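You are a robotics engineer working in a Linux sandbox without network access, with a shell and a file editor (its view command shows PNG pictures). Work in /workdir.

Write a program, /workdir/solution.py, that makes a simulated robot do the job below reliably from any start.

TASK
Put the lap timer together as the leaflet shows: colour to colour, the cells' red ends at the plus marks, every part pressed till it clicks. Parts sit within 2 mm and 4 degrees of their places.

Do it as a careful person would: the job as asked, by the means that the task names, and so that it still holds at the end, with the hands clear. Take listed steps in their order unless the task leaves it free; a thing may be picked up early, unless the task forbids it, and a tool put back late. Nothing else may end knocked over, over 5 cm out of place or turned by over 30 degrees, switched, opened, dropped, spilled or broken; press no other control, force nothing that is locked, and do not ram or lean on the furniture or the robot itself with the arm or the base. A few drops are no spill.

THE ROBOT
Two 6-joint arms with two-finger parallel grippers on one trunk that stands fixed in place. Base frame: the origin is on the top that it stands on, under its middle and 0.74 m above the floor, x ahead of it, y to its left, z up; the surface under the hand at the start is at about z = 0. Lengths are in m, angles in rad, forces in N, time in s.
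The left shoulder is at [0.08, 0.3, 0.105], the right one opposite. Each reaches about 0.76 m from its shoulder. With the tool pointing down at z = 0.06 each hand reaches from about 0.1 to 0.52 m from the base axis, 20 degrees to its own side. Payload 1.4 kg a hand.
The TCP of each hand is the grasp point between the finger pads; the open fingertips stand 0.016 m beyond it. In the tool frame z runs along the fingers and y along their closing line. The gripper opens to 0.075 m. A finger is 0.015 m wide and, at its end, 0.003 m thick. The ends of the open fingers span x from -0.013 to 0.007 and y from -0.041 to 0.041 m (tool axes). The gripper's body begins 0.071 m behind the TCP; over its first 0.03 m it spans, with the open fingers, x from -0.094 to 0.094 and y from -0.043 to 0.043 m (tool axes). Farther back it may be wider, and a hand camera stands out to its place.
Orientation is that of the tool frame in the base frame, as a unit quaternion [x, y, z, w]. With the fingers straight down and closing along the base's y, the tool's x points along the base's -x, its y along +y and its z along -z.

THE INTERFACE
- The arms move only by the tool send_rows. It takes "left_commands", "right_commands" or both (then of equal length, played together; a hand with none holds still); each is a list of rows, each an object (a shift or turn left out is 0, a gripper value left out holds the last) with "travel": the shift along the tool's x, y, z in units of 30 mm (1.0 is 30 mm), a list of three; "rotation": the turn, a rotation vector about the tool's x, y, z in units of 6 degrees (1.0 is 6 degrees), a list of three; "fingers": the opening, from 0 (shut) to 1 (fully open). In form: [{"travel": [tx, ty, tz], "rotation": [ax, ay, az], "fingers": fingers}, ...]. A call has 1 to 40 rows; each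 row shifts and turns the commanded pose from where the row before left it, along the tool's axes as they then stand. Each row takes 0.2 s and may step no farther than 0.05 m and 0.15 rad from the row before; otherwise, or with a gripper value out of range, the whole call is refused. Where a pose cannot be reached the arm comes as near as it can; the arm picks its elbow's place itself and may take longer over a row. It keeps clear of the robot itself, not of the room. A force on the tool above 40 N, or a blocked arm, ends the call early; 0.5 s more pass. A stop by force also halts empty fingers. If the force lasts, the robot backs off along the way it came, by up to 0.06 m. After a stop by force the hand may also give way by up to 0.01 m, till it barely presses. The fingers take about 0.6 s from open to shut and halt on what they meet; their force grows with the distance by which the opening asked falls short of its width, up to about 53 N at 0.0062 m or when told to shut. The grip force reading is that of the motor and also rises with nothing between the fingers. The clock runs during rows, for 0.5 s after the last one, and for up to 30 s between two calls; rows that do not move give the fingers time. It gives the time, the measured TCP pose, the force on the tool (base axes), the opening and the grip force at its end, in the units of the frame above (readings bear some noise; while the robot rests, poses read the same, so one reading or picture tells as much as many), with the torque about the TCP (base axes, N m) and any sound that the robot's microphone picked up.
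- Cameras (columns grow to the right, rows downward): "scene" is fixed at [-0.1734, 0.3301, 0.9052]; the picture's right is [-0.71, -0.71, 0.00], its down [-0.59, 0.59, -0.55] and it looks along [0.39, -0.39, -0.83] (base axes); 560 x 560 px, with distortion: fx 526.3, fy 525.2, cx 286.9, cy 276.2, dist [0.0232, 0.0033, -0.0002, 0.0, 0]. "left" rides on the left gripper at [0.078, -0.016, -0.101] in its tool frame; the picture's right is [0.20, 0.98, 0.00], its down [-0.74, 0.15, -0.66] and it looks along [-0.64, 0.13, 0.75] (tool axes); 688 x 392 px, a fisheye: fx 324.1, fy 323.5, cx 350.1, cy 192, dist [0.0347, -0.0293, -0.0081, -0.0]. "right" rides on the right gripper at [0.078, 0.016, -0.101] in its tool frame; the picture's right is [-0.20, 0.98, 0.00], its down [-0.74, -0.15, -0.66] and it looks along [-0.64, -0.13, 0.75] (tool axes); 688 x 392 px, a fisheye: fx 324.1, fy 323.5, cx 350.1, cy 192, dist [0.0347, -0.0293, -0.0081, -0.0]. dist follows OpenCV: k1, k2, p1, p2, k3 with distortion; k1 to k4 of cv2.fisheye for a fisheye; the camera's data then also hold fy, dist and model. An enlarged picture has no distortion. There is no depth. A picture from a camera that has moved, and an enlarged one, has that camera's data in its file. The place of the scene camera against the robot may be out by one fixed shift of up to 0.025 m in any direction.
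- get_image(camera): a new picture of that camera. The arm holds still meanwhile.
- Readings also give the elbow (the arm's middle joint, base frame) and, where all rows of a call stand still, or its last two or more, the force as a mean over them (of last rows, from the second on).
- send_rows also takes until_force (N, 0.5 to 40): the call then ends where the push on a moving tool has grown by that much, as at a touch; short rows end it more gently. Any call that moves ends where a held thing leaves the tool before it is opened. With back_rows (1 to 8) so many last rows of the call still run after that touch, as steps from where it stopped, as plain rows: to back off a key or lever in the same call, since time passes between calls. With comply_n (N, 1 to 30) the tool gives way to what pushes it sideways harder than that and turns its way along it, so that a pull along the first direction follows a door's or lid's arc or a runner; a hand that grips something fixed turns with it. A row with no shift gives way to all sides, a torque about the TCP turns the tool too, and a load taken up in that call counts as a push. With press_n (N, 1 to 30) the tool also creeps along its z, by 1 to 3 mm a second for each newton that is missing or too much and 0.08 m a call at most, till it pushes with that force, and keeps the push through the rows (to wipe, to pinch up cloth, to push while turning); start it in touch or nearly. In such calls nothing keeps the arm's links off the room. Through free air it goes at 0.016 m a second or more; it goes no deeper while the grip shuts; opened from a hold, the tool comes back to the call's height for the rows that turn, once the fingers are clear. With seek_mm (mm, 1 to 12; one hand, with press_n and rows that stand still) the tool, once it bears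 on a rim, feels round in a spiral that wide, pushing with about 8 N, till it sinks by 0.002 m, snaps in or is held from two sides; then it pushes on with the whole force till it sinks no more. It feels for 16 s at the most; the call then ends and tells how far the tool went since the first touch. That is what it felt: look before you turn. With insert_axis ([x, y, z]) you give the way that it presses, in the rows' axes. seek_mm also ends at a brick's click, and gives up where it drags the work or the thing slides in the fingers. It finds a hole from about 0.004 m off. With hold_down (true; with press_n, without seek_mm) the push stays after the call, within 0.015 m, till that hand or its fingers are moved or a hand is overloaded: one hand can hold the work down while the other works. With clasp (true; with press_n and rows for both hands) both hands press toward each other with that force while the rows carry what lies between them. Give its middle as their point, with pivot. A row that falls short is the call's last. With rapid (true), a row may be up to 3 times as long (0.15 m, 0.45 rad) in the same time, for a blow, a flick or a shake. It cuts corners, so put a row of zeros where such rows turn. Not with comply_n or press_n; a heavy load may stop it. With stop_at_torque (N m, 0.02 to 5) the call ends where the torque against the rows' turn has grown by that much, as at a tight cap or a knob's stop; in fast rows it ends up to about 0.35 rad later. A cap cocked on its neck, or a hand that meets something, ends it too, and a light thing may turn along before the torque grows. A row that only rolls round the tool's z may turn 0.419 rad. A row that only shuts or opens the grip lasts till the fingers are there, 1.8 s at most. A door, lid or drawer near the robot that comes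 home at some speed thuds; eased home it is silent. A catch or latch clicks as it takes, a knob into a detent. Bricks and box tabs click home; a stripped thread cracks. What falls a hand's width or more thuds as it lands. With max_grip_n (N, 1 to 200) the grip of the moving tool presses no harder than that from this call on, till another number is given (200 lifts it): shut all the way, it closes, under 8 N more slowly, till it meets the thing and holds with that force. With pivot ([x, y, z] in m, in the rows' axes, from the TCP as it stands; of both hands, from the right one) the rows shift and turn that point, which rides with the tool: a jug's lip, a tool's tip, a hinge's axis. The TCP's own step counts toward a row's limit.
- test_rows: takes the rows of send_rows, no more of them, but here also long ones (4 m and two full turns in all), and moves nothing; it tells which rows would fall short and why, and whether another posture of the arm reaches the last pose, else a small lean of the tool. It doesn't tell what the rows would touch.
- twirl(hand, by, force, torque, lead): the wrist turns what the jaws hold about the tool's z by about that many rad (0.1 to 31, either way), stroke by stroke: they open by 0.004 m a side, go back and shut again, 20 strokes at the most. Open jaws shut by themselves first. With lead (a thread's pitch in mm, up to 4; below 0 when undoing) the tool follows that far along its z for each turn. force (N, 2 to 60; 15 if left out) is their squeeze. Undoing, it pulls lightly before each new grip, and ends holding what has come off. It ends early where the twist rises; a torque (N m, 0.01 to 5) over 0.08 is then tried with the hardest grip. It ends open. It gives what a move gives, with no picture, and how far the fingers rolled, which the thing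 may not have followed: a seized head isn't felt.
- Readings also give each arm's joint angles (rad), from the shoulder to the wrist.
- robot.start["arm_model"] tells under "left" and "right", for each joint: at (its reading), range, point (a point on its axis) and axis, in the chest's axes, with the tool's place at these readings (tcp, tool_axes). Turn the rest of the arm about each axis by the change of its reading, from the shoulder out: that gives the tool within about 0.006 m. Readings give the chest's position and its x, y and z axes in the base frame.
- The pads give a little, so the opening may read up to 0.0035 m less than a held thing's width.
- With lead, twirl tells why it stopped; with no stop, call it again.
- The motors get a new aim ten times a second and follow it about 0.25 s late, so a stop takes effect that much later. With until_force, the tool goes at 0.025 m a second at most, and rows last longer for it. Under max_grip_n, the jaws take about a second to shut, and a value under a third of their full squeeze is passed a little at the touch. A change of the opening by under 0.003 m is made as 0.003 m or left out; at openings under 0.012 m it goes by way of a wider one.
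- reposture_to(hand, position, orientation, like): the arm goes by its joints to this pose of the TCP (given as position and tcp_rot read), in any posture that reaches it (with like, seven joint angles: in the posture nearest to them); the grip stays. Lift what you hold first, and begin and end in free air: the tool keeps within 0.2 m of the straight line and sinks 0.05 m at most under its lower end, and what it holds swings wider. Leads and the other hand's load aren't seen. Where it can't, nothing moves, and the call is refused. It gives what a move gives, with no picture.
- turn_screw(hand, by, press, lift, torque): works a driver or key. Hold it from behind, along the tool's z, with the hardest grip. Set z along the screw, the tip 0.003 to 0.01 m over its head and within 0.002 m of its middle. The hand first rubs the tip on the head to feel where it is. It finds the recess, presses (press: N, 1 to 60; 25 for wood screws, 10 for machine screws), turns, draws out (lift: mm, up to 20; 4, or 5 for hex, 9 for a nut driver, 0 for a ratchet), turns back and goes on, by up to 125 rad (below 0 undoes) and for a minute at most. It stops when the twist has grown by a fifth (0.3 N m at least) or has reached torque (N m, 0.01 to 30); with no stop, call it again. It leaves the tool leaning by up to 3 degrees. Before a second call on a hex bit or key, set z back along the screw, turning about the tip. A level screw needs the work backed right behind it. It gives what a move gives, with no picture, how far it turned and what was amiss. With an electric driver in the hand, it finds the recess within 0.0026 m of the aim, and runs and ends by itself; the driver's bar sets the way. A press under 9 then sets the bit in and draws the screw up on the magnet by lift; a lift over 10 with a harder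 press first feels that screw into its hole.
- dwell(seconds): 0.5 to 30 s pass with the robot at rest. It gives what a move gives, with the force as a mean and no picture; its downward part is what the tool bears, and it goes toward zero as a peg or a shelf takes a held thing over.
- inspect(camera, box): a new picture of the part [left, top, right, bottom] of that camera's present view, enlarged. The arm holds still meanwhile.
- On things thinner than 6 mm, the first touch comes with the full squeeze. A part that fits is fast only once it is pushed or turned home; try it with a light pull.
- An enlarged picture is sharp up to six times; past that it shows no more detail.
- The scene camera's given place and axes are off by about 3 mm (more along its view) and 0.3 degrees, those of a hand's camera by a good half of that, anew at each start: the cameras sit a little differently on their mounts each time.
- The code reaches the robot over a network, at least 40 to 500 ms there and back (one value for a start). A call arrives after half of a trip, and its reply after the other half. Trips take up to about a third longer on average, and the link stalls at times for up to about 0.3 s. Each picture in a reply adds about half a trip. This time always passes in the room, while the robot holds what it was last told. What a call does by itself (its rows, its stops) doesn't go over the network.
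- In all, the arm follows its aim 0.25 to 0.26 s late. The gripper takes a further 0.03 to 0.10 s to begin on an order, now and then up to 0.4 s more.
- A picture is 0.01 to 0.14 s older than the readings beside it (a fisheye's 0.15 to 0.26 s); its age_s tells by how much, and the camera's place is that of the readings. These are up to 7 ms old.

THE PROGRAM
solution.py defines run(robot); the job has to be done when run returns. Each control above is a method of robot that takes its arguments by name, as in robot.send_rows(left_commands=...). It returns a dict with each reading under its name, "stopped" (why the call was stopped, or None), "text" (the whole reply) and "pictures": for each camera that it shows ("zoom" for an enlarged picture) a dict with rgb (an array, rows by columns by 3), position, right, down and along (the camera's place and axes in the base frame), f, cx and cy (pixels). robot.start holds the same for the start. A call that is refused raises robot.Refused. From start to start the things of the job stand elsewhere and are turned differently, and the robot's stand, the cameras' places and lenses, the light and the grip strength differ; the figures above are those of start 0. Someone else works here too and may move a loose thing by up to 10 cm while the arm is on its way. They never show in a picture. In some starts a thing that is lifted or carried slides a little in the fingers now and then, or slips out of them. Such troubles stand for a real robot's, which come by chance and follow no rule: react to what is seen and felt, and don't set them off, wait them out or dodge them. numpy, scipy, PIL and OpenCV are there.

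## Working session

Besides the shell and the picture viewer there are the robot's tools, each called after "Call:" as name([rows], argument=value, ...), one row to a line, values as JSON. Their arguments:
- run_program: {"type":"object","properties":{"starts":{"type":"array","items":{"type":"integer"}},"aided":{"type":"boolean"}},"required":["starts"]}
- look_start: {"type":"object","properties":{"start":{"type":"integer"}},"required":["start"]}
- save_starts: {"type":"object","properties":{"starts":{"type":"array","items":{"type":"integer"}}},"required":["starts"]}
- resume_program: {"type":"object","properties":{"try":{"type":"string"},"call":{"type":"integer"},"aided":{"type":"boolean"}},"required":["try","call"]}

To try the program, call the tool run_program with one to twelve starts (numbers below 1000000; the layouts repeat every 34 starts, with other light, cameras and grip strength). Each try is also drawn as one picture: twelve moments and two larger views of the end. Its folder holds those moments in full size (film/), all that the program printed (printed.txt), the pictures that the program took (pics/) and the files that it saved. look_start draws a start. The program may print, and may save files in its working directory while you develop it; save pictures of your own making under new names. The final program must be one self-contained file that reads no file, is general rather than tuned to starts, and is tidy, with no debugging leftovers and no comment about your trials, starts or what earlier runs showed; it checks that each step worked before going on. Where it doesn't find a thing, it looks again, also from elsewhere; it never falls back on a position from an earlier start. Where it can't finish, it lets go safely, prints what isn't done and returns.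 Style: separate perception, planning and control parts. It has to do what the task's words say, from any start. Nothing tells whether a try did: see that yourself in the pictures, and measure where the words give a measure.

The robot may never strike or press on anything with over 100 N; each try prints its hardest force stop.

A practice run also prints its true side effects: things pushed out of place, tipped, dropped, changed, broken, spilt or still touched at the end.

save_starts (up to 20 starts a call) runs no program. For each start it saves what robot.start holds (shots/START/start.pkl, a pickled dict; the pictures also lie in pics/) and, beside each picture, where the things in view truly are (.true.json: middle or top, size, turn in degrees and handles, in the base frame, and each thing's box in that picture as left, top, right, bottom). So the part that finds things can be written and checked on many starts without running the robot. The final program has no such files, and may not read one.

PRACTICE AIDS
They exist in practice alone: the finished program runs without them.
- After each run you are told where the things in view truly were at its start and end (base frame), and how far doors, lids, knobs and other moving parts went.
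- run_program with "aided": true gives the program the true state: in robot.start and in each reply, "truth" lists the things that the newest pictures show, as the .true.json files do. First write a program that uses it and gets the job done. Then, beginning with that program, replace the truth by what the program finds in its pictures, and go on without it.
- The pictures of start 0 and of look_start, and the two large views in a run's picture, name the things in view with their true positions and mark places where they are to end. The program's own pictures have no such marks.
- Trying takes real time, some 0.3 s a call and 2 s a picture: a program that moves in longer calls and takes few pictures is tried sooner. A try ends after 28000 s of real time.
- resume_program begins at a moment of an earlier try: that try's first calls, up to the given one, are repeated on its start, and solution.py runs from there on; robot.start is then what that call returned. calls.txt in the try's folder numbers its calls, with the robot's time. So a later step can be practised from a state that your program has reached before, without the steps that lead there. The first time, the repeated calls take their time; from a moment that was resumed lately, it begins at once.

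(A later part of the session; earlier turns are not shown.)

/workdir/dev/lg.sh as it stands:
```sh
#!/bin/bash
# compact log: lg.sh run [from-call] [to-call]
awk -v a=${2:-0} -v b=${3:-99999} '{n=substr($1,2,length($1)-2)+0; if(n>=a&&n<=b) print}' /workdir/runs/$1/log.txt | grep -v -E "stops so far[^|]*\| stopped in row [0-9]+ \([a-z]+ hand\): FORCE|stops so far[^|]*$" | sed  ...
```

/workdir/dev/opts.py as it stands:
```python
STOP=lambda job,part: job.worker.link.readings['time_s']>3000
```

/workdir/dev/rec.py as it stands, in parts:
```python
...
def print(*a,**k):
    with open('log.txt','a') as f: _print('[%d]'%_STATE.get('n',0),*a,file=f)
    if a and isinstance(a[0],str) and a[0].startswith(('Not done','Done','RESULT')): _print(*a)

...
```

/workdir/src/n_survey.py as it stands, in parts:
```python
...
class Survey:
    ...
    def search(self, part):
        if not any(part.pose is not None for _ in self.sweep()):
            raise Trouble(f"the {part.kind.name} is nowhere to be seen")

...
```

```bash
cd /workdir && cat src/b_things.py | sed -n 1,177p
```

```text
# ======================================================================================
# The things of the job (mm). The timer's axes: x along it from red to blue, y from the
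# cells toward the receivers, z up.
# ======================================================================================

SOCKET_X = {"red": -72, "yellow": -24, "green": 24, "blue": 72}
HOLDER_X = (-62, 62)
PLATE, FLOOR, RIM, LID_HEIGHT = 13.0, 16.0, 22.3, 30.0
FAR_ROW, NEAR_ROW, PIN_ROW, SHAFT_ROW = 34, -34, 42, -40


def timer_base():
    def mark(colour, x, half_x, half_y):
        return block(colour, (x - half_x, x + half_x), (-54.2 - half_y, -54.2 + half_y), (FLOOR, FLOOR + 0.1))

    solids = [block("black", (-105, 105), (-66, 66), (3, PLATE), bevel=2),
              block("board", (-101.4, 101.4), (-62.4, 62.4), (PLATE, FLOOR)),
              block("white", (-17.4, 17.4), (NEAR_ROW - 21.4, NEAR_ROW + 21.4), (FLOOR, RIM))]
    for colour, x in SOCKET_X.items():
        solids.append(block(colour, (x - 14.4, x + 14.4), (FAR_ROW - 20.4, FAR_ROW + 20.4), (FLOOR, RIM)))
    for x in HOLDER_X:
        solids += [mark("red", x + 26, 5.2, 1.3), mark("red", x + 26, 1.3, 5.2), mark("white", x - 26, 5.2, 1.3),
                   block("black", (x - 36, x + 36), (NEAR_ROW - 9.6, NEAR_ROW + 9.6), (FLOOR, FLOOR + 1))]
        for end in (-1, 1):
            solids.append(block("black", (x + 33 * end, x + 36 * end), (NEAR_ROW - 12.2, NEAR_ROW + 12.2),
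                                (FLOOR, 30.8)))
            solids += [block("black", (x + 22 * end, x + 33 * end), (NEAR_ROW + 9.6 * k, NEAR_ROW + 12.2 * k),
                             (FLOOR, 26.9)) for k in (-1, 1)]
    return Shape(solids)


def leaflet_stand():
    def sheet(colour, half_width, low, high, front, back, **options):
        up, behind = np.array([0, 0.5, 0.866]), np.array([0, 0.866, -0.5])
        return Solid(colour, [(x, -96.5, 2) + s * up + t * behind for x in (-half_width, half_width)
                              for s in (low, high) for t in (front, back)], **options)

    return Shape([sheet("white", 210, 0, 304, 0, 3), sheet("any", 204, 6, 298, -0.1, 0, traced=False),
                  block("grey", (-210, 210), (-94, 96.5), (0, 2), traced=False)])


BASE, LEAFLET = timer_base(), leaflet_stand()
BOARD_SPOTS = np.array(list(itertools.product(range(-90, 91, 30), range(-60, 61, 20), [RIM]))) * MM
PEG_BLOCK = Shape([block("wood", (-105, 105), (-20, 20), (0, 8), creases=True),
                   *(rod("wood", 3, (8, 22), (x, 0)) for x in SOCKET_X.values())])
CELL_REST = Shape([block("wood", (-40, 40), (-46, 46), (0, 4), creases=True),
                   *(rod("wood", 3, (4, 8), spot) for spot in itertools.product((-28, 28), (-37, -15, 15, 37)))])

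PINCH = np.array([2, 0, 10]) * MM  # the point of the tool that is brought to a part's grip point
FINGERTIP = np.array([2, 0, 16.3]) * MM


class Grip:
    """The tool's pose in a part's axes, the width that it spans, and whether it may seat the part."""

    def __init__(self, pose, width, seats):
        self.pose, self.width, self.seats = pose, width, seats


def grips(closing, point, width, leans, seats=False, top=Z):
    """Grips across one axis; they come from the part's top, leaning about that axis by these degrees."""
    found = []
    for lean, flip in itertools.product(leans, (1, -1)):
        along = turn(lean * DEG * closing) @ -top
        rotation = frame_from(along, np.cross(flip * closing, along))
        found.append(Grip(pose_of(rotation, np.array(point) * MM - rotation @ PINCH), width * MM, seats))
    return found


class Kind:
    """A sort of part: its shape, tell-tale colours, ways to lie (its upward axis) and grips.

    It may be set down in the first `placings` ways, and let go up to `topple` degrees short of them.
    It first meets the timer `entry` mm above its seat, and once it is `catch` mm above, a push brings it home;
    `button` is where it is pushed. `twins` are the poses, in its own axes, that it is easily mistaken for."""

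    def __init__(self, name, solids, keys, ups, grips, entry, catch, button, placings=1, topple=0, round=False,
                 twins=()):
        self.name, self.shape, self.keys, self.grips = name, Shape(solids), keys, grips
        self.entry, self.catch, self.button = entry * MM, catch * MM, np.array(button) * MM
        self.placings, self.topple, self.round, self.twins = placings, topple, round, twins
        self.rests = [self.lying(unit(up)) for up in ups]

    def lying(self, up):
        """The pose in which it rests on the table with this axis upward and its middle over the origin."""
        rotation = turn(turn_between(up, Z) if up[2] > -0.999 else np.pi * X)
        middle = rotation @ self.shape.middle
        return pose_of(rotation, (-middle[0], -middle[1], -(self.shape.points @ rotation[2]).min()))


ALL_ROUND, FROM_ABOVE, FROM_THE_SIDES = range(-170, 181, 10), range(-20, 21, 10), (-110, -90, -70, 70, 90, 110)


def receiver(colour):
    solids = [block(colour, (-11, 11), (-17, 17), (0, 22), bevel=1, creases=True),
              rod("brass", 3, (22, 42), (0, 8), bevel=2), rod("brass", 4, (22, 24), (0, 8), traced=False),
              block("any", (-7, 7), (-14, -1), (22, 22.1), traced=False)]
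    return Kind(f"{colour} receiver", solids, [colour], [Z, X, -X, Y, -Y],
                grips(X, (0, 0, 17.5), 22, FROM_ABOVE, True) + grips(Y, (0, 0, 17.5), 34, FROM_ABOVE, True)
                + grips(Y, (0, 0, 11), 34, ALL_ROUND) + grips(X, (0, 0, 11), 22, ALL_ROUND)
                + grips(Z, (0, -9, 11), 22, FROM_THE_SIDES, top=Y),
                entry=RIM - FLOOR, catch=3, button=(0, -5, 22), placings=3, topple=24)


def aerial(colour):
    paint = "pale green" if colour == "green" else colour
    solids = [rod("gloss", 6.9, (0, 15.8), bevel=0.3), rod(paint, 6.9, (15.8, 22)),
              rod("gloss", (6.9, 4.8), (22, 28.3)), rod("gloss", 4.8, (28.3, 48)), rod(paint, (4.8, 9), (48, 51.5)),
              rod(paint, 9, (51.5, 60)), rod(paint, 9, (60, 66), bevel=2.5)]
    return Kind(f"{colour} aerial", solids, [colour], [X + 0.04 * Z, Z, -Z],
                grips(Y, (0, 0, 57), 18, (0, 8, 16), True) + grips(Y, (0, 0, 57), 18, range(25, 71, 5))
                + grips(Y, (0, 0, 57), 18, range(80, 181, 10))
                + grips(Y, (0, 0, 14), 14, range(70, 131, 10)),
                entry=11, catch=5, button=(0, 0, 66), placings=2, round=True)


def lid():
    top = LID_HEIGHT
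    solids = [block("grey", (-105, 105), (-66, 66), (0, top), bevel=1, creases=True),
              block("black", (-31.6, 31.6), (-6.6, 6.6), (top, 47.8), bevel=2),
              rod("any", 4, (top, top + 0.15), (0, SHAFT_ROW))]
    for colour, x in SOCKET_X.items():
        solids += [rod(colour, 12.75, (top, top + 0.05), (x, PIN_ROW)), rod("grey", 8, (top, top + 0.1), (x, PIN_ROW)),
                   rod("any", 4, (top, top + 0.15), (x, PIN_ROW))]
    solids += [block("any", (x - 32, x + 32), (-58, -22), (top, top + 0.1), traced=False) for x in (-64, 64)]
    return Kind("lid", solids, [], [Z], grips(Y, (0, 0, 40), 13, range(-30, 31, 10), True), entry=20,
                catch=2.5, button=(0, 0, 47.8))


RECEIVERS = {colour: receiver(colour) for colour in SOCKET_X}
AERIALS = {colour: aerial(colour) for colour in SOCKET_X}
LID = lid()
CELL = Kind("cell", [rod("purple", 9.05, (-32.5, 21.2), bevel=0.8), rod("red", 9.05, (21.2, 32), bevel=0.8)],
            ["purple"], [X, Z, -Z],
            [grip for z in (0, -9, 9) for grip in grips(Y, (0, 0, z), 18, range(60, 121, 10), True)]
            + [grip for z in (-22, 22) for grip in grips(Y, (0, 0, z), 18, range(0, 181, 15))],
            entry=14, catch=8, button=(-9, 0, 0), topple=24, round=True)
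PROCESSOR = Kind("processor",
                 [block("steel", (-13.7, 13.7), (-17.7, 17.7), (1.5, 19), bevel=0.9, creases=True),
                  block("slate", (-14, 14), (-18, 18), (0, 1.5), bevel=0.2),
                  rod("any", 3, (20.8, 39.5), (0, 6), bevel=1.5), rod("black", 3.9, (19, 20.8), (0, 6))],
                 ["grey", "navy"], [Z, X, -X, Y, -Y],
                 grips(X, (0, 0, 16.5), 28, FROM_ABOVE, True) + grips(Y, (0, 0, 16.5), 36, FROM_ABOVE, True)
                 + grips(Y, (0, 0, 11), 36, ALL_ROUND) + grips(X, (0, 0, 11), 28, ALL_ROUND)
                 + grips(Z, (0, -11, 9.5), 19, FROM_THE_SIDES, top=Y),
                 entry=RIM - FLOOR, catch=3, button=(0, -5, 19), placings=3, topple=24,
                 twins=[spin_about(9.5 * MM * Z, np.pi * axis) for axis in (0 * X, X, Y, Z)])
KNOB = Kind("knob", [rod("orange", 11, (0, 15.8), bevel=1.2, creases=True),
                     rod("black", 3.4, (-0.1, 0), traced=False)],
            ["orange"], [Z, X, -Z], grips(Y, (0, 0, 10), 22, range(0, 31, 10), True)
            + grips(Y, (0, 0, 8), 22, range(40, 181, 10)),
            entry=10, catch=5, button=(0, 0, 15.8), placings=2, topple=24, round=True)
SMALL_KINDS = [CELL, KNOB, *RECEIVERS.values(), *AERIALS.values(), PROCESSOR]
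GROUNDS = [PEG_BLOCK, CELL_REST, BASE, LID.shape]  # what a small part may lie on


class Part:
    """One part of the timer: its seat in the timer's axes, and what is known of its whereabouts."""

    def __init__(self, kind, x, y, z, rotation=np.eye(3)):
        self.kind, self.seat = kind, pose_of(rotation, np.array([x, y, z]) * MM)
        self.pose = None
        self.state = "loose"  # then "held", "placed" (on its seat but not yet home) and "seated"
        self.troubles = self.takings = self.presses = 0


def leaflet_steps():
    """The leaflet's steps in their order; each is a list of parts."""
    deck = PLATE + LID_HEIGHT + 1
    return [[Part(RECEIVERS[colour], x, FAR_ROW, FLOOR) for colour, x in SOCKET_X.items()],
            [Part(CELL, x, NEAR_ROW, FLOOR + 10, turn(Y * np.pi / 2)) for x in HOLDER_X],
            [Part(PROCESSOR, 0, NEAR_ROW, FLOOR, turn(Z * np.pi))],
            [Part(LID, 0, 0, PLATE)],
            [Part(AERIALS[colour], x, PIN_ROW, deck + 3) for colour, x in SOCKET_X.items()],
            [Part(KNOB, 0, SHAFT_ROW, deck + 2)]]
```

```bash
cd /workdir && W=200 dev/lg.sh 027_start40 760 1100 | grep -E "prod|press|heard|Trouble|==" | cut -c1-150 | head -120; ls runs/027_start40 | head; sed -n 1,60p dev/x_common.py 2>/dev/null | head -80
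```

```text
[769] == red aerial held t 1363 cpu 255
[775] == red aerial loose t 1380 cpu 256
[789] == red aerial held t 1397 cpu 259
[802] send_rows: heard: snap | stopped in row 3 (left hand): FORCE
[802] press 10 [-0.9 -0.7 -0.1 -1.6 -0.7 0.5] True
[813] prod touch [0.5 -0.6 1.5 -0.3 -0.3 0.4] False
[814] press 10 [0.2 -0.9 0.6 -0.4 -0.3 0.2] False
[815] press 18 [-0.2 -1.1 0.1 -0.7 -0.6 0.2] False
[816] press 28 [-0.7 -0.6 -1.6 -2.4 -2. 0.1] False
[826] prod touch [1.2 -0.2 2.1 -0.2 -0.4 0.3] False
[827] press 10 [5.7 -3.3 1.7 -1.2 -2. 0.2] False
[828] press 18 [7.8 -2.2 1. -1.6 -3.4 0.4] False
[837] prod touch [-1.1 -1. 0.3 -0.1 0.3 0.4] False
[838] press 10 [-1.1 -0. 0. -0.3 -0. 0.3] False
[839] press 18 [-2.2 0.2 -0.4 -0.3 -0.4 0.2] False
[840] press 28 [-1.6 1.5 -2. -1.2 -1.3 0.5] False
[850] prod touch [0.3 0.5 0.7 -0.2 -0.3 0.] False
[851] press 10 [0.3 0.2 -0.3 -0.2 -0.2 0.] False
[852] press 18 [-0.1 0.3 -0.7 -0.3 -0.5 0.] False
[853] press 28 [-1.2 0.4 -1.8 -0.7 -1.1 -0.2] False
[863] prod touch [0.9 -0.1 2. 0.4 -0.5 -0.3] False
[864] press 10 [0.7 -0.1 2.4 0.4 -0.6 -0.4] False
[865] press 18 [0.8 1.5 0.9 0.6 -0.9 -0.4] False
[866] press 28 [0.7 2.5 0.7 0.9 -2.4 -0.7] False
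[876] prod touch [-0.5 -0.1 1.7 -0.5 -0.4 0.2] False
[877] press 10 [0.4 -0.1 0.4 -0.6 -0.6 0.4] False
[878] press 18 [0.3 0.1 0.2 -1.1 -0.8 0.3] False
[879] press 28 [-0.8 -0.4 -1.9 -1.6 -1. -0.1] False
[889] prod touch [0.1 -5.3 4.7 -2.7 -0.6 -0.2] False
[890] press 10 [-0.4 -10.3 4.6 -5.2 -0.6 -0.4] False
[899] prod touch [0.3 1.6 0.7 -0.1 -0.1 -0.] False
[900] press 10 [0.2 1.2 -0.2 -0.2 -0.2 -0.2] False
[901] press 18 [-0.8 1.4 -0.4 -0.3 -0.6 -0.2] False
[902] press 28 [-1.5 1.3 -1.7 -0.8 -1.1 -0.3] False
[912] prod touch [-0.4 1.4 -0.7 -0.1 0. 0.] False
[913] press 10 [-0.4 1.2 -0.9 0. -0.1 0.1] False
[914] press 18 [-1.4 1.6 -0.9 -0. -0.4 -0.2] False
[915] press 28 [-1.9 2.2 -2.3 -0.8 -1.3 0.1] False
[928] prod touch [0.5 0.1 2. 0.1 -0.1 -0.1] False
[929] press 10 [1. -0.4 1.8 0.1 -0.1 -0.1] False
[930] press 18 [0.5 -1.2 0.9 0.1 -0.6 0.1] False
[931] press 28 [0.6 -1.9 -0.2 -0.3 -2.9 0.5] False
[932] == knob loose t 1614 cpu 271
[947] == knob held t 1637 cpu 273
[959] press 10 [1.9 -1. 2.6 -0.3 -0.6 -0.] False
[960] send_rows: heard: snap | stopped in row 4 (right hand): FORCE
[960] press 16 [1.3 -1.1 1.1 -0.1 -0.9 0.2] True
[972] prod touch [-1.5 -0.3 -0.4 -0.1 0.1 0.3] False
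[973] press 10 [-1.9 -0.4 -0.5 -0.1 0.3 0.3] False
[974] press 18 [-2.5 -0.6 -0.5 -0.3 0.5 0.3] False
[975] press 28 [-3.5 -0.4 -2.1 -1.6 0.5 0.3] False
[985] prod touch [-0.7 0.7 1.1 -0.1 -0.1 -0.2] False
[986] press 10 [-1.2 0.6 0.9 -0.4 -0.4 -0.2] False
[987] press 18 [-1. 0.9 0.2 -0.5 -0.5 -0.1] False
[988] press 28 [-0.7 1.4 -1.2 -1.3 -1.2 -0.] False
[998] prod touch [1.6 0.8 3.2 -0.2 -0.8 0.2] False
[999] press 10 [5.8 -2. 2. -1.3 -2.3 0.3] False
[1000] press 18 [8.2 -2. 0.9 -1.8 -4.1 0.3] False
[1009] prod touch [-0.4 0.1 -0.1 0. -0.3 0.2] False
[1010] press 10 [-0.5 0.5 -0. 0.1 -0.4 0.2] False
[1011] press 18 [-1. 0.8 -0.9 0. -0.5 0.1] False
[1012] press 28 [-1. 1.9 -2.5 -1.3 -1.8 0.2] False
[1022] prod touch [0.1 -0.3 0.8 -0.2 -0.4 0.1] False
[1023] press 10 [-0. -0.2 0.1 -0.2 -0.4 0.1] False
[1024] press 18 [-0.8 0.2 -0.6 -0.4 -0.6 -0.1] False
[1025] press 28 [-1.8 -0. -1.8 -1.3 -1.9 -0.3] False
[1035] prod touch [0.4 0.7 1.5 0.2 -0.7 0.3] False
[1036] press 10 [0.8 1.3 1. 0.3 -0.6 0.1] False
[1037] press 18 [0.9 2.3 0.9 0.4 -1.1 0.] False
[1038] press 28 [0.3 4.6 0.2 0.9 -2.1 -0.1] False
[1048] prod touch [-0.3 0.2 -0.1 -0.3 -0.1 -0.1] False
[1049] press 10 [-0.9 0.2 -0.3 -0.6 0.1 0.] False
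[1050] press 18 [-1.2 0.2 -0.6 -0.6 0.1 0.] False
[1051] press 28 [-1.5 0.4 -1.9 -1.5 0.1 0.] False
[1061] prod touch [0.4 -0.9 0.7 -0.4 -0.7 0.2] False
[1062] press 10 [0.5 0.1 1.1 -0.6 -0.8 0.2] False
[1063] press 18 [0.3 -0. -0.2 -0.9 -0.9 0.3] False
[1064] press 28 [0.4 0.5 -2. -1.8 -1.3 0.4] False
[1074] prod touch [1.7 -6.9 4.7 -3. -0.6 -0.] False
[1083] prod touch [-0.4 0.9 0.1 -0.6 -0.1 -0.2] False
[1084] press 10 [-0.8 0.9 0.3 -0.6 0. -0.2] False
[1085] press 18 [-0.8 0.4 -0.5 -0.9 -0.2 -0.3] False
[1086] press 28 [-1.1 0.9 -2. -1.5 -1. -0.3] False
[1096] prod touch [-0.4 -0.3 0.3 -0.4 -0.2 0.1] False
[1097] press 10 [-0.7 -0.2 -0. -0.5 -0.5 0.1] False
[1098] press 18 [-1.4 -1.1 -0.7 -0.3 -0.3 -0.] False
[1099] press 28 [-1. 0.8 -2.2 -1.1 -1.7 0.2] False
calls.txt
ck
film
film.png
log.txt
pics
printed.txt
solution.py
start.pkl
views.pkl
exec(open('/workdir/dev/rec.py').read())
np.set_printoptions(suppress=True,linewidth=160,precision=3)
def tpose(t): return flat_pose(*t['centre'][:2],t['yaw']*DEG)
def tfind(name):
    return [t for t in _STATE['last'].get('truth') or [] if t['name']==name]
```

```bash
cd /workdir && cat > dev/prods.py <<'EOF'
import glob,re,sys
for f in sorted(glob.glob('/workdir/runs/*/log.txt')):
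    run=f.split('/')[-2]
    if run<'014': continue
    cur=None; out=[]
    for l in open(f):
        m=re.search(r'== (.*?) (loose|held|placed|seated)',l)
        if m: cur=m.group(1)
        if 'heard' in l and 'pop' in l: out.append(f"{l.split()[0]}{cur}:"+l.split('heard:')[1].split('|')[0].strip())
        if 'prod touch' in l: out.append(f"{l.split()[0]}{cur}:prod"); inprod=True
        if 'heard' in l and 'snap' in l and out and out[-1].endswith('prod'):
            n=int(re.search(r'\[(\d+)\]',l).group(1)); n0=int(re.search(r'\[(\d+)\]',out[-1]).group(1))
            if n-n0<5: out[-1]+='+snap(%d)'%(n-n0)
    if out: print(run,' '.join(out[:9]),len(out))
EOF
python dev/prods.py | cut -c1-330
```

```text
020_start32 [781]yellow aerial:pop 1
022_start1 [231]red receiver:prod+snap(1) 1
022_start11 [750]processor:prod [804]lid:pop [814]lid:prod [1089]yellow aerial:snap, pop [1222]red aerial:snap, pop 5
022_start20 [223]yellow receiver:prod+snap(3) [673]yellow aerial:snap, pop 2
022_start8 [542]red aerial:snap, pop 1
023_start10 [567]green aerial:snap, pop [640]red aerial:snap, pop [822]yellow aerial:prod [862]knob:prod [875]knob:prod 5
023_start16 [664]yellow aerial:snap, pop [716]green aerial:snap, pop [795]red aerial:prod [836]knob:prod [849]knob:prod 5
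024_start17 [639]red aerial:snap, pop [650]red aerial:prod [800]blue aerial:prod [813]blue aerial:prod [826]blue aerial:prod [839]blue aerial:prod+snap(2) 6
024_start18 [545]green aerial:snap, pop [730]blue aerial:snap, pop 2
024_start21 [389]cell:prod+snap(1) 1
024_start22 [209]red receiver:prod+snap(1) [641]yellow aerial:snap, pop [652]yellow aerial:prod+snap(1) 3
025_start24 [677]blue aerial:snap, pop [772]yellow aerial:snap, pop [820]red aerial:snap, pop 3
025_start25 [642]yellow aerial:snap, pop 1
025_start26 [796]yellow aerial:snap, pop 1
025_start27 [560]blue aerial:snap, pop [628]red aerial:snap, pop [737]green aerial:pop [777]knob:snap, pop 4
027_start29 [762]red aerial:snap, pop 1
027_start31 [633]red aerial:snap, pop 1
027_start33 [726]blue aerial:snap, pop [775]green aerial:snap, pop 2
027_start35 [443]cell:prod+snap(1) [676]green aerial:snap, pop [724]red aerial:snap, pop [773]yellow aerial:snap, pop 4
027_start40 [660]yellow aerial:snap, pop [733]green aerial:pop [743]green aerial:prod [753]green aerial:prod [813]red aerial:prod [826]red aerial:prod [837]red aerial:prod [850]red aerial:prod [863]red aerial:prod 26
027_start41 [636]yellow aerial:snap, pop [738]green aerial:snap, pop 2
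027_start47 [602]yellow aerial:snap, pop [700]green aerial:snap, pop 2
```

```bash
cd /workdir && for x in "027_start35 672 679" "027_start35 720 727" "027_start33 722 729" "025_start27 732 742" "024_start17 635 655" "024_start17 835 843" "024_start22 637 655" "020_start32 776 785"; do echo "-- $x"; W=150 dev/lg.sh $x | grep -v -E "timer|in hand|off by|==" ; done; sed -n '728,734p' runs/027_start40/calls.txt | cut -c1-400
```

```text
-- 027_start35 672 679
[673] above [0.3 0.2 13.3 -0. 0.2 -0.1]
[674] touch [0.1 -0.1 0.7 -0.1 0. -0.1] False
[675] press 10 [-0.2 -0.1 0.7 -0.2 0.1 -0.1] False
[676] send_rows: heard: snap, pop | stopped in row 4 (left hand): FORCE
[676] press 16 [-0.4 -0.3 0.3 -0.3 0.1 -0.1] True
[677] send_rows: heard: snap | stopped in row 5 (left hand): FORCE
[677] press 22 [-0.1 -0.8 -1.2 -0.9 0.1 0.2] True
-- 027_start35 720 727
[722] above [-0. 0.5 11.9 -0.1 -0.2 0.1]
[723] touch [-0.6 -0.3 1.5 -0.4 -0.1 0.1] False
[724] send_rows: heard: snap, pop | stopped in row 3 (left hand): FORCE
[724] press 10 [-1. -0.5 1.2 -0.4 -0.1 0.1] True
[725] send_rows: heard: snap | stopped in row 4 (left hand): FORCE
[725] press 16 [-0.5 -0.7 -0.5 -0.6 0. 0.2] True
-- 027_start33 722 729
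[725] above [-0.2 -0.2 13.1 -0. 0.1 0.1]
[726] send_rows: heard: snap, pop | stopped in row 5 (right hand): FORCE
[726] touch [0.7 -0. 1.1 0.2 0.2 0.1] True
[727] send_rows: heard: snap | stopped in row 3 (right hand): FORCE
[727] press 10 [0.7 1. -0.1 0.3 0.1 0.3] True
-- 025_start27 732 742
[733] above [0.6 0.7 13.4 0.1 0.2 0.2]
[734] touch [-1.1 0.5 0.6 0.4 0.4 0.2] False
[735] press 10 [-1. 0.4 0.3 0.4 0.7 0.1] False
[736] send_rows: heard: snap | stopped in row 4 (right hand): FORCE
[736] press 16 [-1.4 0.5 -0.6 0.7 0.7 0.1] True
[737] send_rows: heard: pop
[738] send_rows: heard: snap
[742] examine knob [455, 439, 462, 126, 129, 147, 107] q0.87 f0.95 [-0.7 -0. 2.4 -1.2 0.3 -4.6]
[742] take knob right cost 0.4 tool [0.032 -0.153 0.02] [0.198 0.003 -0.98] w 0.022 0.036
-- 024_start17 635 655
[637] above [-1.3 0.1 12.3 0.2 -0. -0.2]
[638] touch [-1. 0.2 1.8 0.2 -0.4 -0.2] False
[639] send_rows: heard: snap, pop | stopped in row 3 (left hand): FORCE
[639] press 10 [-0.9 0.3 1.4 0.2 -0.5 -0.2] True
[650] prod touch [1.2 -0.5 0.9 -0.3 -0.4 -0.1] False
[651] press 10 [2.3 -0.9 0.6 -0. -0.6 -0.2] False
[652] press 18 [7.6 -1.1 0.2 -0.5 -2.7 -0.2] False
[653] press 28 [9.1 -1.4 -1.5 -1. -4.9 -0.1] False
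-- 024_start17 835 843
[839] prod touch [2.2 0.1 1.6 -0.2 -0.4 -0.2] False
[840] press 10 [2.7 -0.3 1.2 -0.1 -0.7 -0.2] False
[841] send_rows: heard: snap | stopped in row 4 (left hand): FORCE
[841] press 18 [2.4 0.4 -0.1 -0.2 -0.7 -0.2] True
-- 024_start22 637 655
[638] above [-0.4 -0.4 14.7 -0.1 0.1 0.]
[639] touch [0.9 0. -0.4 0.1 0. 0.1] False
[640] press 10 [0.5 -0.4 -0.4 0.4 -0.4 0.2] False
[641] send_rows: heard: snap, pop | stopped in row 4 (right hand): FORCE
[641] press 16 [0.5 -0.1 -1.4 0.3 -0.2 0.2] True
[652] prod touch [0.8 0.7 1.4 0.2 -0.3 -0.] False
[653] send_rows: heard: snap | stopped in row 3 (right hand): FORCE
[653] press 10 [0.8 0.8 -0.3 0.2 -0.3 0.2] True
-- 020_start32 776 785
[779] above [-0.3 0.5 16.7 0.2 0.1 0.1]
[780] touch [-0.7 0.3 -1.4 0.2 -0.4 0.] False
[781] press 10 [-1. 0. -2. 0.1 -1.4 0.1] False
[782] press 16 [5.9 -1.3 -4.4 0.5 -7.3 -1.] False
[783] press 24 [14.8 -2.2 -14.6 1.3 -14.2 -2.9] False
[784] send_rows: stopped in row 10 (right hand): the force on the tool passed its limit at 43 N (the readings are from after the stop)
[784] press 33 [16.5 -0.2 -10.1 -0.7 -19.2 -1.2] False
728 1300.8 s send_rows
729 1302.7 s send_rows
730 1303.8 s send_rows
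731 1305.2 s send_rows
732 1307.0 s send_rows
733 1308.6 s send_rows
734 1311.0 s send_rows
```

```bash
cd /workdir && cat dev/rec.py; cat dev/xj.py 2>/dev/null; ls dev src; cat build.py
```

```text
# executed in the namespace of the program: records views, prints calls
import pickle as _pk,time as _time,os as _os,json as _json
_LOG=[];_STATE={}
import re as _re,builtins as _b
_print=_b.print
def print(*a,**k):
    with open('log.txt','a') as f: _print('[%d]'%_STATE.get('n',0),*a,file=f)
    if a and isinstance(a[0],str) and a[0].startswith(('Not done','Done','RESULT')): _print(*a)

def _clean(r): return {k:v for k,v in r.items() if k not in('pictures','truth','arm_model','text')}
def _shp(s):
    return s
_call=Link.call
def _rec_call(self,control,**a):
    r=_call(self,control,**a);_STATE['n']=_STATE.get('n',0)+1;_STATE['last']=r
    extra=[l for l in r['text'].splitlines() if not l.startswith(('time_s','left_','right_','chest','left joints','right joints','truth','every row','head pan','stops so far','{','[',' ')) and control not in('inspect','get_image')]
    extra=[e.replace('the force on the tool changed by as much as was asked','FORCE').split('; the commanded pose now')[0] for e in extra];extra=[e for e in extra if not (e.endswith('FORCE') and len(extra)==1)]
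    if extra: print('   %s: %s'%(control,' | '.join(_re.sub(r'(, \d+){3,}','..',e)[:200] for e in extra[:4])))
    return r
Link.call=_rec_call
_view=Worker.view
def _rec_view(self,name,middle,radius):
    v=_view(self,name,middle,radius);r=_STATE['last'];p=r['pictures']['zoom']
    v.n=_STATE['n']
    rec=dict(n=v.n,name=name,p={k:x for k,x in p.items() if k!='rgb'},readings=_clean(self.link.readings),values=self.rig.values.copy(),truth=r.get('truth'),middle=np.array(middle),radius=radius,
      tag=_STATE.get('tag'),base=self.bench.base,table=self.bench.table,fixtures={n:self.bench.fixtures[globals()[n]] for n in('LEAFLET','PEG_BLOCK','CELL_REST') if globals()[n] in self.bench.fixtures},
      parts=[(q.pose,q.state) for q in self.bench.parts],loads={s:l and (self.bench.parts.index(l.part),l.in_hand,l.width) for s,l in self.loads.items()})
    with open('views.pkl','ab') as f: _pk.dump(rec,f)
    return v
Worker.view=_rec_view
def save_start(robot):
    _pk.dump({k:v for k,v in robot.start.items()},open('start.pkl','wb'))

_NAMED={}
def _named():
    if not _NAMED:
        for n in('BASE','LEAFLET','PEG_BLOCK','CELL_REST'): _NAMED[n]=globals()[n]
        for k in SMALL_KINDS+[LID]: _NAMED[k.name]=k;_NAMED[k.name+' shape']=k.shape
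    return _NAMED
def checkpoint(job,robot):
    ids={id(v):k for k,v in _named().items()};ids[id(robot)]='robot'
    class P(_pk.Pickler):
        def persistent_id(s,o): return ids.get(id(o)) or ('class:'+o.__name__ if isinstance(o,type) and globals().get(o.__name__) is o and o.__module__==Bench.__module__ else None)
    _os.makedirs('ck',exist_ok=True)
    with open('ck/%d.pkl'%_STATE['n'],'wb') as f: P(f).dump((job,_pk.load(open('start.pkl','rb'))))
def restore(path,robot):
    class U(_pk.Unpickler):
        def persistent_load(s,k): return robot if k=='robot' else globals()[k[6:]] if k.startswith('class:') else _named()[k]
    job,start=U(open(path,'rb')).load();_pk.dump(start,open('start.pkl','wb'));_STATE['n']=int(_os.path.basename(path)[:-4]);return job
_adv=Job.advance
def _advance(self,part):
    checkpoint(self,self.worker.link.robot);_STATE['tag']=part.kind.name+' '+part.state
    print('==',part.kind.name,part.state,'t %.0f cpu %.0f'%(self.worker.link.readings['time_s'],_time.process_time()))
    if STOP(self,part): raise KeyboardInterrupt
    return _adv(self,part)
Job.advance=_advance
_take_in=Survey.take_in
def _ti(self,view,*k):
    a=set(self.bench.missing());r=_take_in(self,view,*k);b=set(self.bench.missing())
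    if a!=b: print('   found',[(p.kind.name,(carry(p.pose,p.kind.shape.middle)*1e3).round().tolist()) for p in a-b],'lost',[p.kind.name for p in b-a])
    return r
Survey.take_in=_ti
STOP=lambda job,part: False
RESUME=None;PATCH=lambda job:None
if _os.path.exists('/workdir/dev/opts.py'): exec(open('/workdir/dev/opts.py').read())
def run(robot):
    import traceback
    try:
        if RESUME: job=restore(RESUME,robot);PATCH(job)
        else:
            save_start(robot);job=Job(robot);job.survey.begin()
        try: job.assemble()
        except Trouble as t: print('RESULT gave up',t)
        job.leave()
    except KeyboardInterrupt: pass
    except Exception: print('RESULT crash',traceback.format_exc()[-1500:])
    print('RESULT',[p.kind.name for p in job.bench.parts if p.state!='seated'],'troubles',sum(p.troubles for p in job.bench.parts),'cpu %.0f'%_time.process_time())
dev:
__pycache__
ad.py
aer.pkl
av.py
bshapes.py
c1.py
cal.pkl
ckl.py
ed.py
eng.py
f1.py
f2.py
f3.py
f4.py
f5.py
f6.py
f7.py
f8.py
g1.py
geo.py
l1.py
l2.py
l3.py
lay.py
lg.sh
lib0.py
opts.py
p1.py
p2.py
parts.pkl
pc.py
pd.py
prods.py
pshapes.py
pv.py
r1.py
rec.py
rm.py
s1.py
s2.py
s3.py
s4.py
s5.py
seek_test.py
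sh.py
snd.sh
src_024
t1.py
t10.py
t2.py
t20.py
t21.py
t22.py
t23.py
t24.py
t25.py
t3.py
t4.py
t5.py
t6.py
t7.py
t8.py
t9.py
t_self.py
t_self2.py
util.py
v8.py
w1.py
w2.py
x12.py
x13.py
x_common.py
xj.py
xs.py

src:
a_geometry.py
b_things.py
c_arms.py
d_vision.py
e_finding.py
f_calibration.py
g_bench.py
h_space.py
i_routes.py
k_control.py
m_worker.py
n_survey.py
p_handling.py
z_job.py
import sys,glob
s='\n\n\n'.join(open(f).read().strip('\n') for f in sorted(glob.glob('/workdir/src/[a-z]_*.py')))+'\n'
if not sys.argv[1:]: s=''.join(l for l in s.splitlines(True) if not l.endswith('#D\n'))
for extra in sys.argv[1:]: s+='\n\n'+open(f'/workdir/dev/{extra}.py').read()
open('/workdir/solution.py','w').write(s);compile(s,'solution.py','exec');print(len(s.splitlines()),'lines')
```

```bash
cd /workdir && for f in t25 t24 t8 ckl ed; do echo "## $f"; cat dev/$f.py; done; cat src/n_survey.py
```

```text
## t25
exec(open('/workdir/dev/ckl.py').read())
job=ck('027_start30',526);w=job.worker;h=job.handler;side='right';arm=w.arms[side];load=w.loads[side]
print(w.bench.base[:3,3],w.bench.table,{k:len(v) for k,v in w.barred.items()},[ (s is LEAFLET,p[:2,3]) for s,p in w.bench.fixtures.items()])
route=h.route(load.part);print(route.to_go.round(1));S=route.seatings(side,inverse(load.in_hand),load.width)
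sp=w.space(side);P=w.load_probes(side)
for m in S:
    print(m.cost,m.tool[:3,3],m.tool[:3,0],m.tool[:3,2])
    tools=over(m.tool,np.r_[0,0.032+np.arange(0,0.09,0.01)]);q=arm.build.joints(tools)
    print(q[0],q[1]);print('clear',sp.terrain.gap(carry(tools,hand_probes(side,m.width,P)),8),'\nstance',sp.stance_costs(tools,m.width),'\nslack',arm.build.slack(q),'\ngap',sp.arm_gap(q,tools,m.width,P))
    t=sp.clear_above(m.tool,0.032,m.width,P);print(t is not None and t[:3,3])
    R=Replay('027_start30');w2=R.worker(R.find(530));q0=w2.arms[side].joints();print('peek',q0,w2.arms[side].tool()[:3,3])
    if t is not None: print('paths',len(list(sp.paths(q0,arm.build.joints(t),m.width,P))),'alike',alike(t,w2.arms[side].tool()))
route.deepen();print(len(route.places),np.unique(route.places[:,:2,3].round(2),axis=0).tolist());print(np.isfinite(route.stop_costs).any(2).sum(1))
## t24
exec(open('/workdir/dev/ckl.py').read())
R=Replay('027_start33')
for n in (552,557,562,571):
    i=R.find(n);w=R.worker(i);arm=w.arms['right'];q=arm.joints()
    print(n,'q',q,'tool',arm.tool()[:3,3],'x',arm.tool()[:3,0],'z',arm.tool()[:3,2],'\n knuckles',arm.build.knuckles(q).round(3).tolist(),w.link.readings['right_ft_force'],w.link.readings['right_elbow'])
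    sp=w.space('right');print(' gap',sp.arm_gap(q[None],arm.tool()[None],0.013,w.load_probes('right')),'slack',arm.build.slack(q))
print(w.bench.table,w.rig.values[17:34])
## t8
exec(open('/workdir/dev/eng.py').read());exec(open('/workdir/dev/lay.py').read())
for s in eval(sys.argv[1]):
    b=true_bench(s)
    if b is None: print(s,'no base');continue
    w=Worker(FakeRobot(s),b);t0=time.process_time();out=[]
    for step in b.steps:
        for p in step:
            seat=b.base@p.seat
            if p.pose is not None:
                ter=Terrain(b.things(p)+STANDS,b.table);r=Route([w.space(k,ter) for k in MIRROR],b,p,seat);m=r.takings(p.pose)
                nm=''.join(x[0] for x in p.kind.name.split())
                out.append('%s:%s'%(nm,'%s%.1f'%(m[0].side[0],m[0].cost) if m else 'NONE%s(%d)'%(p.pose[:2,3].round(2),np.isfinite(r.to_go).sum())))
            p.pose,p.state=seat,'seated'
    print(s,b.base[:2,3].round(2),'%.0fs'%(time.process_time()-t0),' '.join(out),flush=True)
## ckl
# load a checkpoint offline: job=ck(run,n)
exec(open('/workdir/dev/eng.py').read())
exec(open('/workdir/src/z_job.py').read())
class _R: pass
def ck(run,n=None):
    d='/workdir/runs/'+run+'/ck/';ns=sorted(int(f[:-4]) for f in os.listdir(d));n=ns[-1] if n is None else max(k for k in ns if k<=n)
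    N={k:globals()[k] for k in('BASE','LEAFLET','PEG_BLOCK','CELL_REST')}
    for k in SMALL_KINDS+[LID]: N[k.name]=k;N[k.name+' shape']=k.shape
    class U(pickle.Unpickler):
        def persistent_load(s,k): return _R() if k=='robot' else globals()[k[6:]] if k.startswith('class:') else N[k]
    return U(open(d+'%d.pkl'%n,'rb')).load()[0]
## ed
def sub(f,a,b,n=1):
    import glob
    f=glob.glob('/workdir/src/'+f+'_*.py')[0] if len(f)==1 else f
    s=open(f).read();assert a in s,(f,a);assert n!=1 or s.count(a)==1,(f,a,s.count(a));open(f,'w').write(s.replace(a,b))


# ======================================================================================
# Looking the table over
# ======================================================================================

class Survey:
    """Finds the things on the table, and keeps the bench's record of them up to date."""

    MIDDLE = np.array([0.3, 0, 0])

    def __init__(self, worker):
        self.worker, self.bench = worker, worker.bench
        self.grounds = [PEG_BLOCK, CELL_REST]

    def begin(self):
        worker, bench, ridges = self.worker, self.bench, RidgeMap()
        worker.rest()
        name = self.find_base()
        for side in sorted(MIRROR, key=lambda side: side != name):
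            worker.calibrate(side)
        self.find_leaflet()
        for count, view in enumerate(self.sweep(), 1):
            bench.measure_table(view)
            ridges.add(view, bench.things(PEG_BLOCK, CELL_REST))
            if not bench.missing() and count >= 6 or count >= 24:
                poses = {shape: ridges.find(shape) for shape in (PEG_BLOCK, CELL_REST)}
                bench.fixtures.update({shape: pose for shape, pose in poses.items() if pose is not None})
                if count >= 16 or all(pose is not None for pose in poses.values()):
                    break
        self.grounds = GROUNDS
        for part in bench.parts:
            if part.pose is not None:
                self.note(part, part.pose, part.pose[:3, 3] + Z)

    def overviews(self, point, radius, sides=MIRROR):
        """Wide pictures of the surroundings of a point, by the hands' cameras from several sides."""
        sights = []
        for side in [*sides] * 3:
            try:
                self.worker.face(point, 0.38, [side], sights)
            except NoWay:
                continue
            view = self.worker.view(side, point, radius)
            sights.append(unit(point - view.eye))
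            yield side, view

    def find_base(self):
        first = [("scene", self.worker.view("scene", self.MIDDLE, 0.36))]
        for name, view in itertools.chain(first, self.overviews(self.MIDDLE, 0.36)):
            fit = find_marked(view, BASE, [])
            if fit:
                self.bench.base = flat_pose(*fit.pose[:2, 3], heading(fit.pose[:3, 0]))
                return name
        raise Trouble("the timer's base is nowhere to be seen")

    def find_leaflet(self):
        views = []
        for _, view in self.overviews(self.MIDDLE + 0.12 * X, 0.75):
            views.append(view)
            pose = find_leaflet(views, self.bench.things()) if len(views) > 1 else None
            if pose is not None:
                self.bench.fixtures[LEAFLET] = pose
                break
        for view in views:
            self.bench.measure_table(view)

    def sweep(self):
        """Look the table over with the hands' cameras, the most doubtful places first; yields each view."""
        tried, sights = [], []
        while len(tried) < 40:
            point = self.bench.most_doubtful(tried)
            shun = [sight for sight, other in zip(sights, tried) if length(other - point) < 0.1]
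            tried.append(point)
            sights.append(0 * Z)
            try:
                view = self.worker.view(self.worker.face(point, 0.3, shun=shun), point, 0.18)
            except NoWay:
                continue
            sights[-1] = unit(point - view.eye)
            self.take_in(view)
            yield view

    def search(self, part):
        if not any(part.pose is not None for _ in self.sweep()):
            raise Trouble(f"the {part.kind.name} is nowhere to be seen")

    def take_in(self, view, *known):
        """Bring the record of the loose parts, but for those named, up to date with a view."""
        bench = self.bench
        bench.note_seen(view)
        for part in bench.parts:
            if part.state == "loose" and part.pose is not None and part not in known:
                self.check(view, part)
        for part in bench.missing():
            fit = part.kind is LID and find_marked(view, LID.shape, bench.things(), (0, 0.015, 0.03))
            if fit:
                part.pose = fit.pose
        sightings, riddles = find_parts(view, [part.kind for part in bench.missing()], bench.things(), self.grounds,
                                        lambda point: bench.on_table(point, -0.02))
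        for sighting in sightings:
            part = next((part for part in bench.missing() if part.kind is sighting.kind), None)
            if part:
                self.note(part, sighting.pose, view.eye)
        for point in riddles:
            bench.suspect(point, 0.03, 5)

    def note(self, part, pose, eye):
        part.pose = settled(part.kind.shape, pose, eye, self.bench.things(part))

    def check(self, view, part):
        """Fit a part anew if the view shows its place, and give it up as missing if it is plainly not there."""
        others = self.bench.things(part)
        if agreement(view, part.kind.shape, part.pose, others)[2] > 0.6:
            sighting = Sighting(view, part.kind, part.pose, others)
            if sighting.good:
                self.note(part, sighting.pose, view.eye)
            elif sighting.share > 0.85 and sighting.fill < 0.45:
                self.lose(part)

    def lose(self, part):
        self.bench.suspect(part.pose[:3, 3], 0.1, 5)
        self.bench.suspect(part.pose[:3, 3], 0.3, 0.5)
        part.pose, part.state = None, "loose"

    def examine(self, side, part):
        """A close look at a part that isn't held, and at its surroundings; False if it isn't there."""
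        shape, others = part.kind.shape, self.bench.things(part)
        middle = carry(part.pose, shape.middle)
        view = self.worker.view(side, middle, shape.radius + 0.04)
        guesses = [part.pose] + slide_onto(view, shape, part.pose, 0.012 * view.scale(middle), others, 1)
        sightings = [Sighting(view, part.kind, guess, others) for guess in guesses]
        if part.kind is not LID:
            sightings += recognise(view, [part.kind], view.project(middle), others)
        best = best_of(sightings)
        print("   examine", part.kind.name, [round(s.merit) for s in sightings], "q%.2f f%.2f" % (max(s.fit.quality for s in sightings), max(s.fill for s in sightings)), best and (difference(best.pose, part.pose) / np.repeat([MM, DEG], 3)).round(1))  #D
        if best:
            self.note(part, best.pose, view.eye)
            self.take_in(view, part)
        else:
            self.lose(part)
            self.take_in(self.worker.view(side, middle, 0.17))
        return best is not None

    def sight_timer(self, view, in_front=()):
        """The timer's pose in a view, or None if it isn't made out."""
        bench = self.bench
        face, offset = bench.timer_face()
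        riders = [part for part in bench.parts if part.state == "seated" and face is BASE]
        shape = Shape(face.solids + [solid.placed(part.seat) for part in riders for solid in part.kind.shape.solids])
        others = [thing for thing in bench.things(BASE, *riders) if thing[0] is not face] + list(in_front)
        fit = Fit([view], shape, bench.base @ offset, stiffness((8, 8, 4), (1, 1, 3)), 24, others=others, count=1200)
        print("   timer", round(fit.quality, 2), fit.count, (difference(fit.pose, bench.base @ offset) / np.repeat([MM, DEG], 3)).round(1), fit.count and (np.sqrt(np.diag(fit.covariance)) / np.repeat([MM, DEG], 3)).round(2))  #D
        return fit.pose @ inverse(offset) if fit.quality > 0.4 and fit.count > 60 else None

    def find_timer(self, side):
        """Look for the timer from farther off, and note it if it has been moved."""
        bench = self.bench
        shape, offset = bench.timer_face()
        riders = [(part.kind.shape, inverse(offset) @ part.seat) for part in bench.mounted() if part.kind is not LID]
        for _, view in self.overviews(bench.base[:3, 3], 0.22, [side]):
            fit = find_marked(view, shape, bench.things(BASE, *bench.mounted()), [offset[2, 3]], riders)
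            if fit:
                change = difference(fit.pose @ inverse(offset), bench.base)
                if length(change[:2]) > 0.005 or abs(change[5]) > 2 * DEG:
                    bench.move_timer(fit.pose @ inverse(offset))
                return
```

```bash
cd /workdir && grep -h "leant" runs/*/log.txt | cut -c1-300 | head; grep -l "leant" runs/*/log.txt; W=220 dev/lg.sh 027_start33 553 575 | cut -c1-220
```

```text
[302]    send_rows: the right forearm leant on something, up to 21 N | stops so far: 1 | stopped in row 22 (right hand): the arm was blocked; the commanded pose is now the measured one
[303]    send_rows: the right forearm leant on something, up to 5 N | stops so far: 1
[305]    send_rows: the right forearm leant on something, up to 17 N | stops so far: 2 | stopped in row 4 (right hand): the arm was blocked; the commanded pose is now the measured one
[307]    send_rows: the right forearm leant on something, up to 13 N | stops so far: 3 | stopped in row 3 (right hand): the arm was blocked; the commanded pose is now the measured one
[554]    send_rows: the right upper arm leant on something, up to 7 N
[555]    send_rows: the right upper arm leant on something, up to 5 N
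[559]    send_rows: the right upper arm leant on something, up to 5 N
[568]    send_rows: the right upper arm leant on something, up to 7 N
[569]    send_rows: the right upper arm leant on something, up to 5 N
[573]    send_rows: the right upper arm leant on something, up to 6 N
runs/017_start9/log.txt
runs/027_start33/log.txt
[554] send_rows: the right upper arm leant on something, up to 7 N
[555] send_rows: the right upper arm leant on something, up to 5 N
[557] timer 0.7 151 [-2.6 -1.4 -3.8 -0.3 0.2 0.5] [1.21 0.51 1.18 0.41 0.84 0.47]
[559] send_rows: the right upper arm leant on something, up to 5 N
[561] seat lid right cost 1.0 tool [0.299 -0.169 0.062] [-0.346 0.004 -0.938] w 0.013 0.027
[562] in hand 18064 18064 q0.92 f0.98 [-0.5 0.4 -0.1 -0. -0. -0.1]
[562] off by [-29.3 -17.9 14.8 -2.1 6.8 -3.3]
[563] off by [-23.4 -8.9 13.5 -1.3 4.7 -0.6]
[563] Trouble: the right arm does not follow
[565] == lid held t 1122 cpu 242
[568] send_rows: the right upper arm leant on something, up to 7 N
[569] send_rows: the right upper arm leant on something, up to 5 N
[571] timer 0.69 132 [-2.6 -1.4 -3.9 -0.2 0.3 0.5] [1.36 0.68 1.31 0.49 0.87 0.56]
[573] send_rows: the right upper arm leant on something, up to 6 N
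[575] seat lid right cost 1.0 tool [0.3 -0.17 0.062] [-0.346 0.005 -0.938] w 0.013 0.027
```

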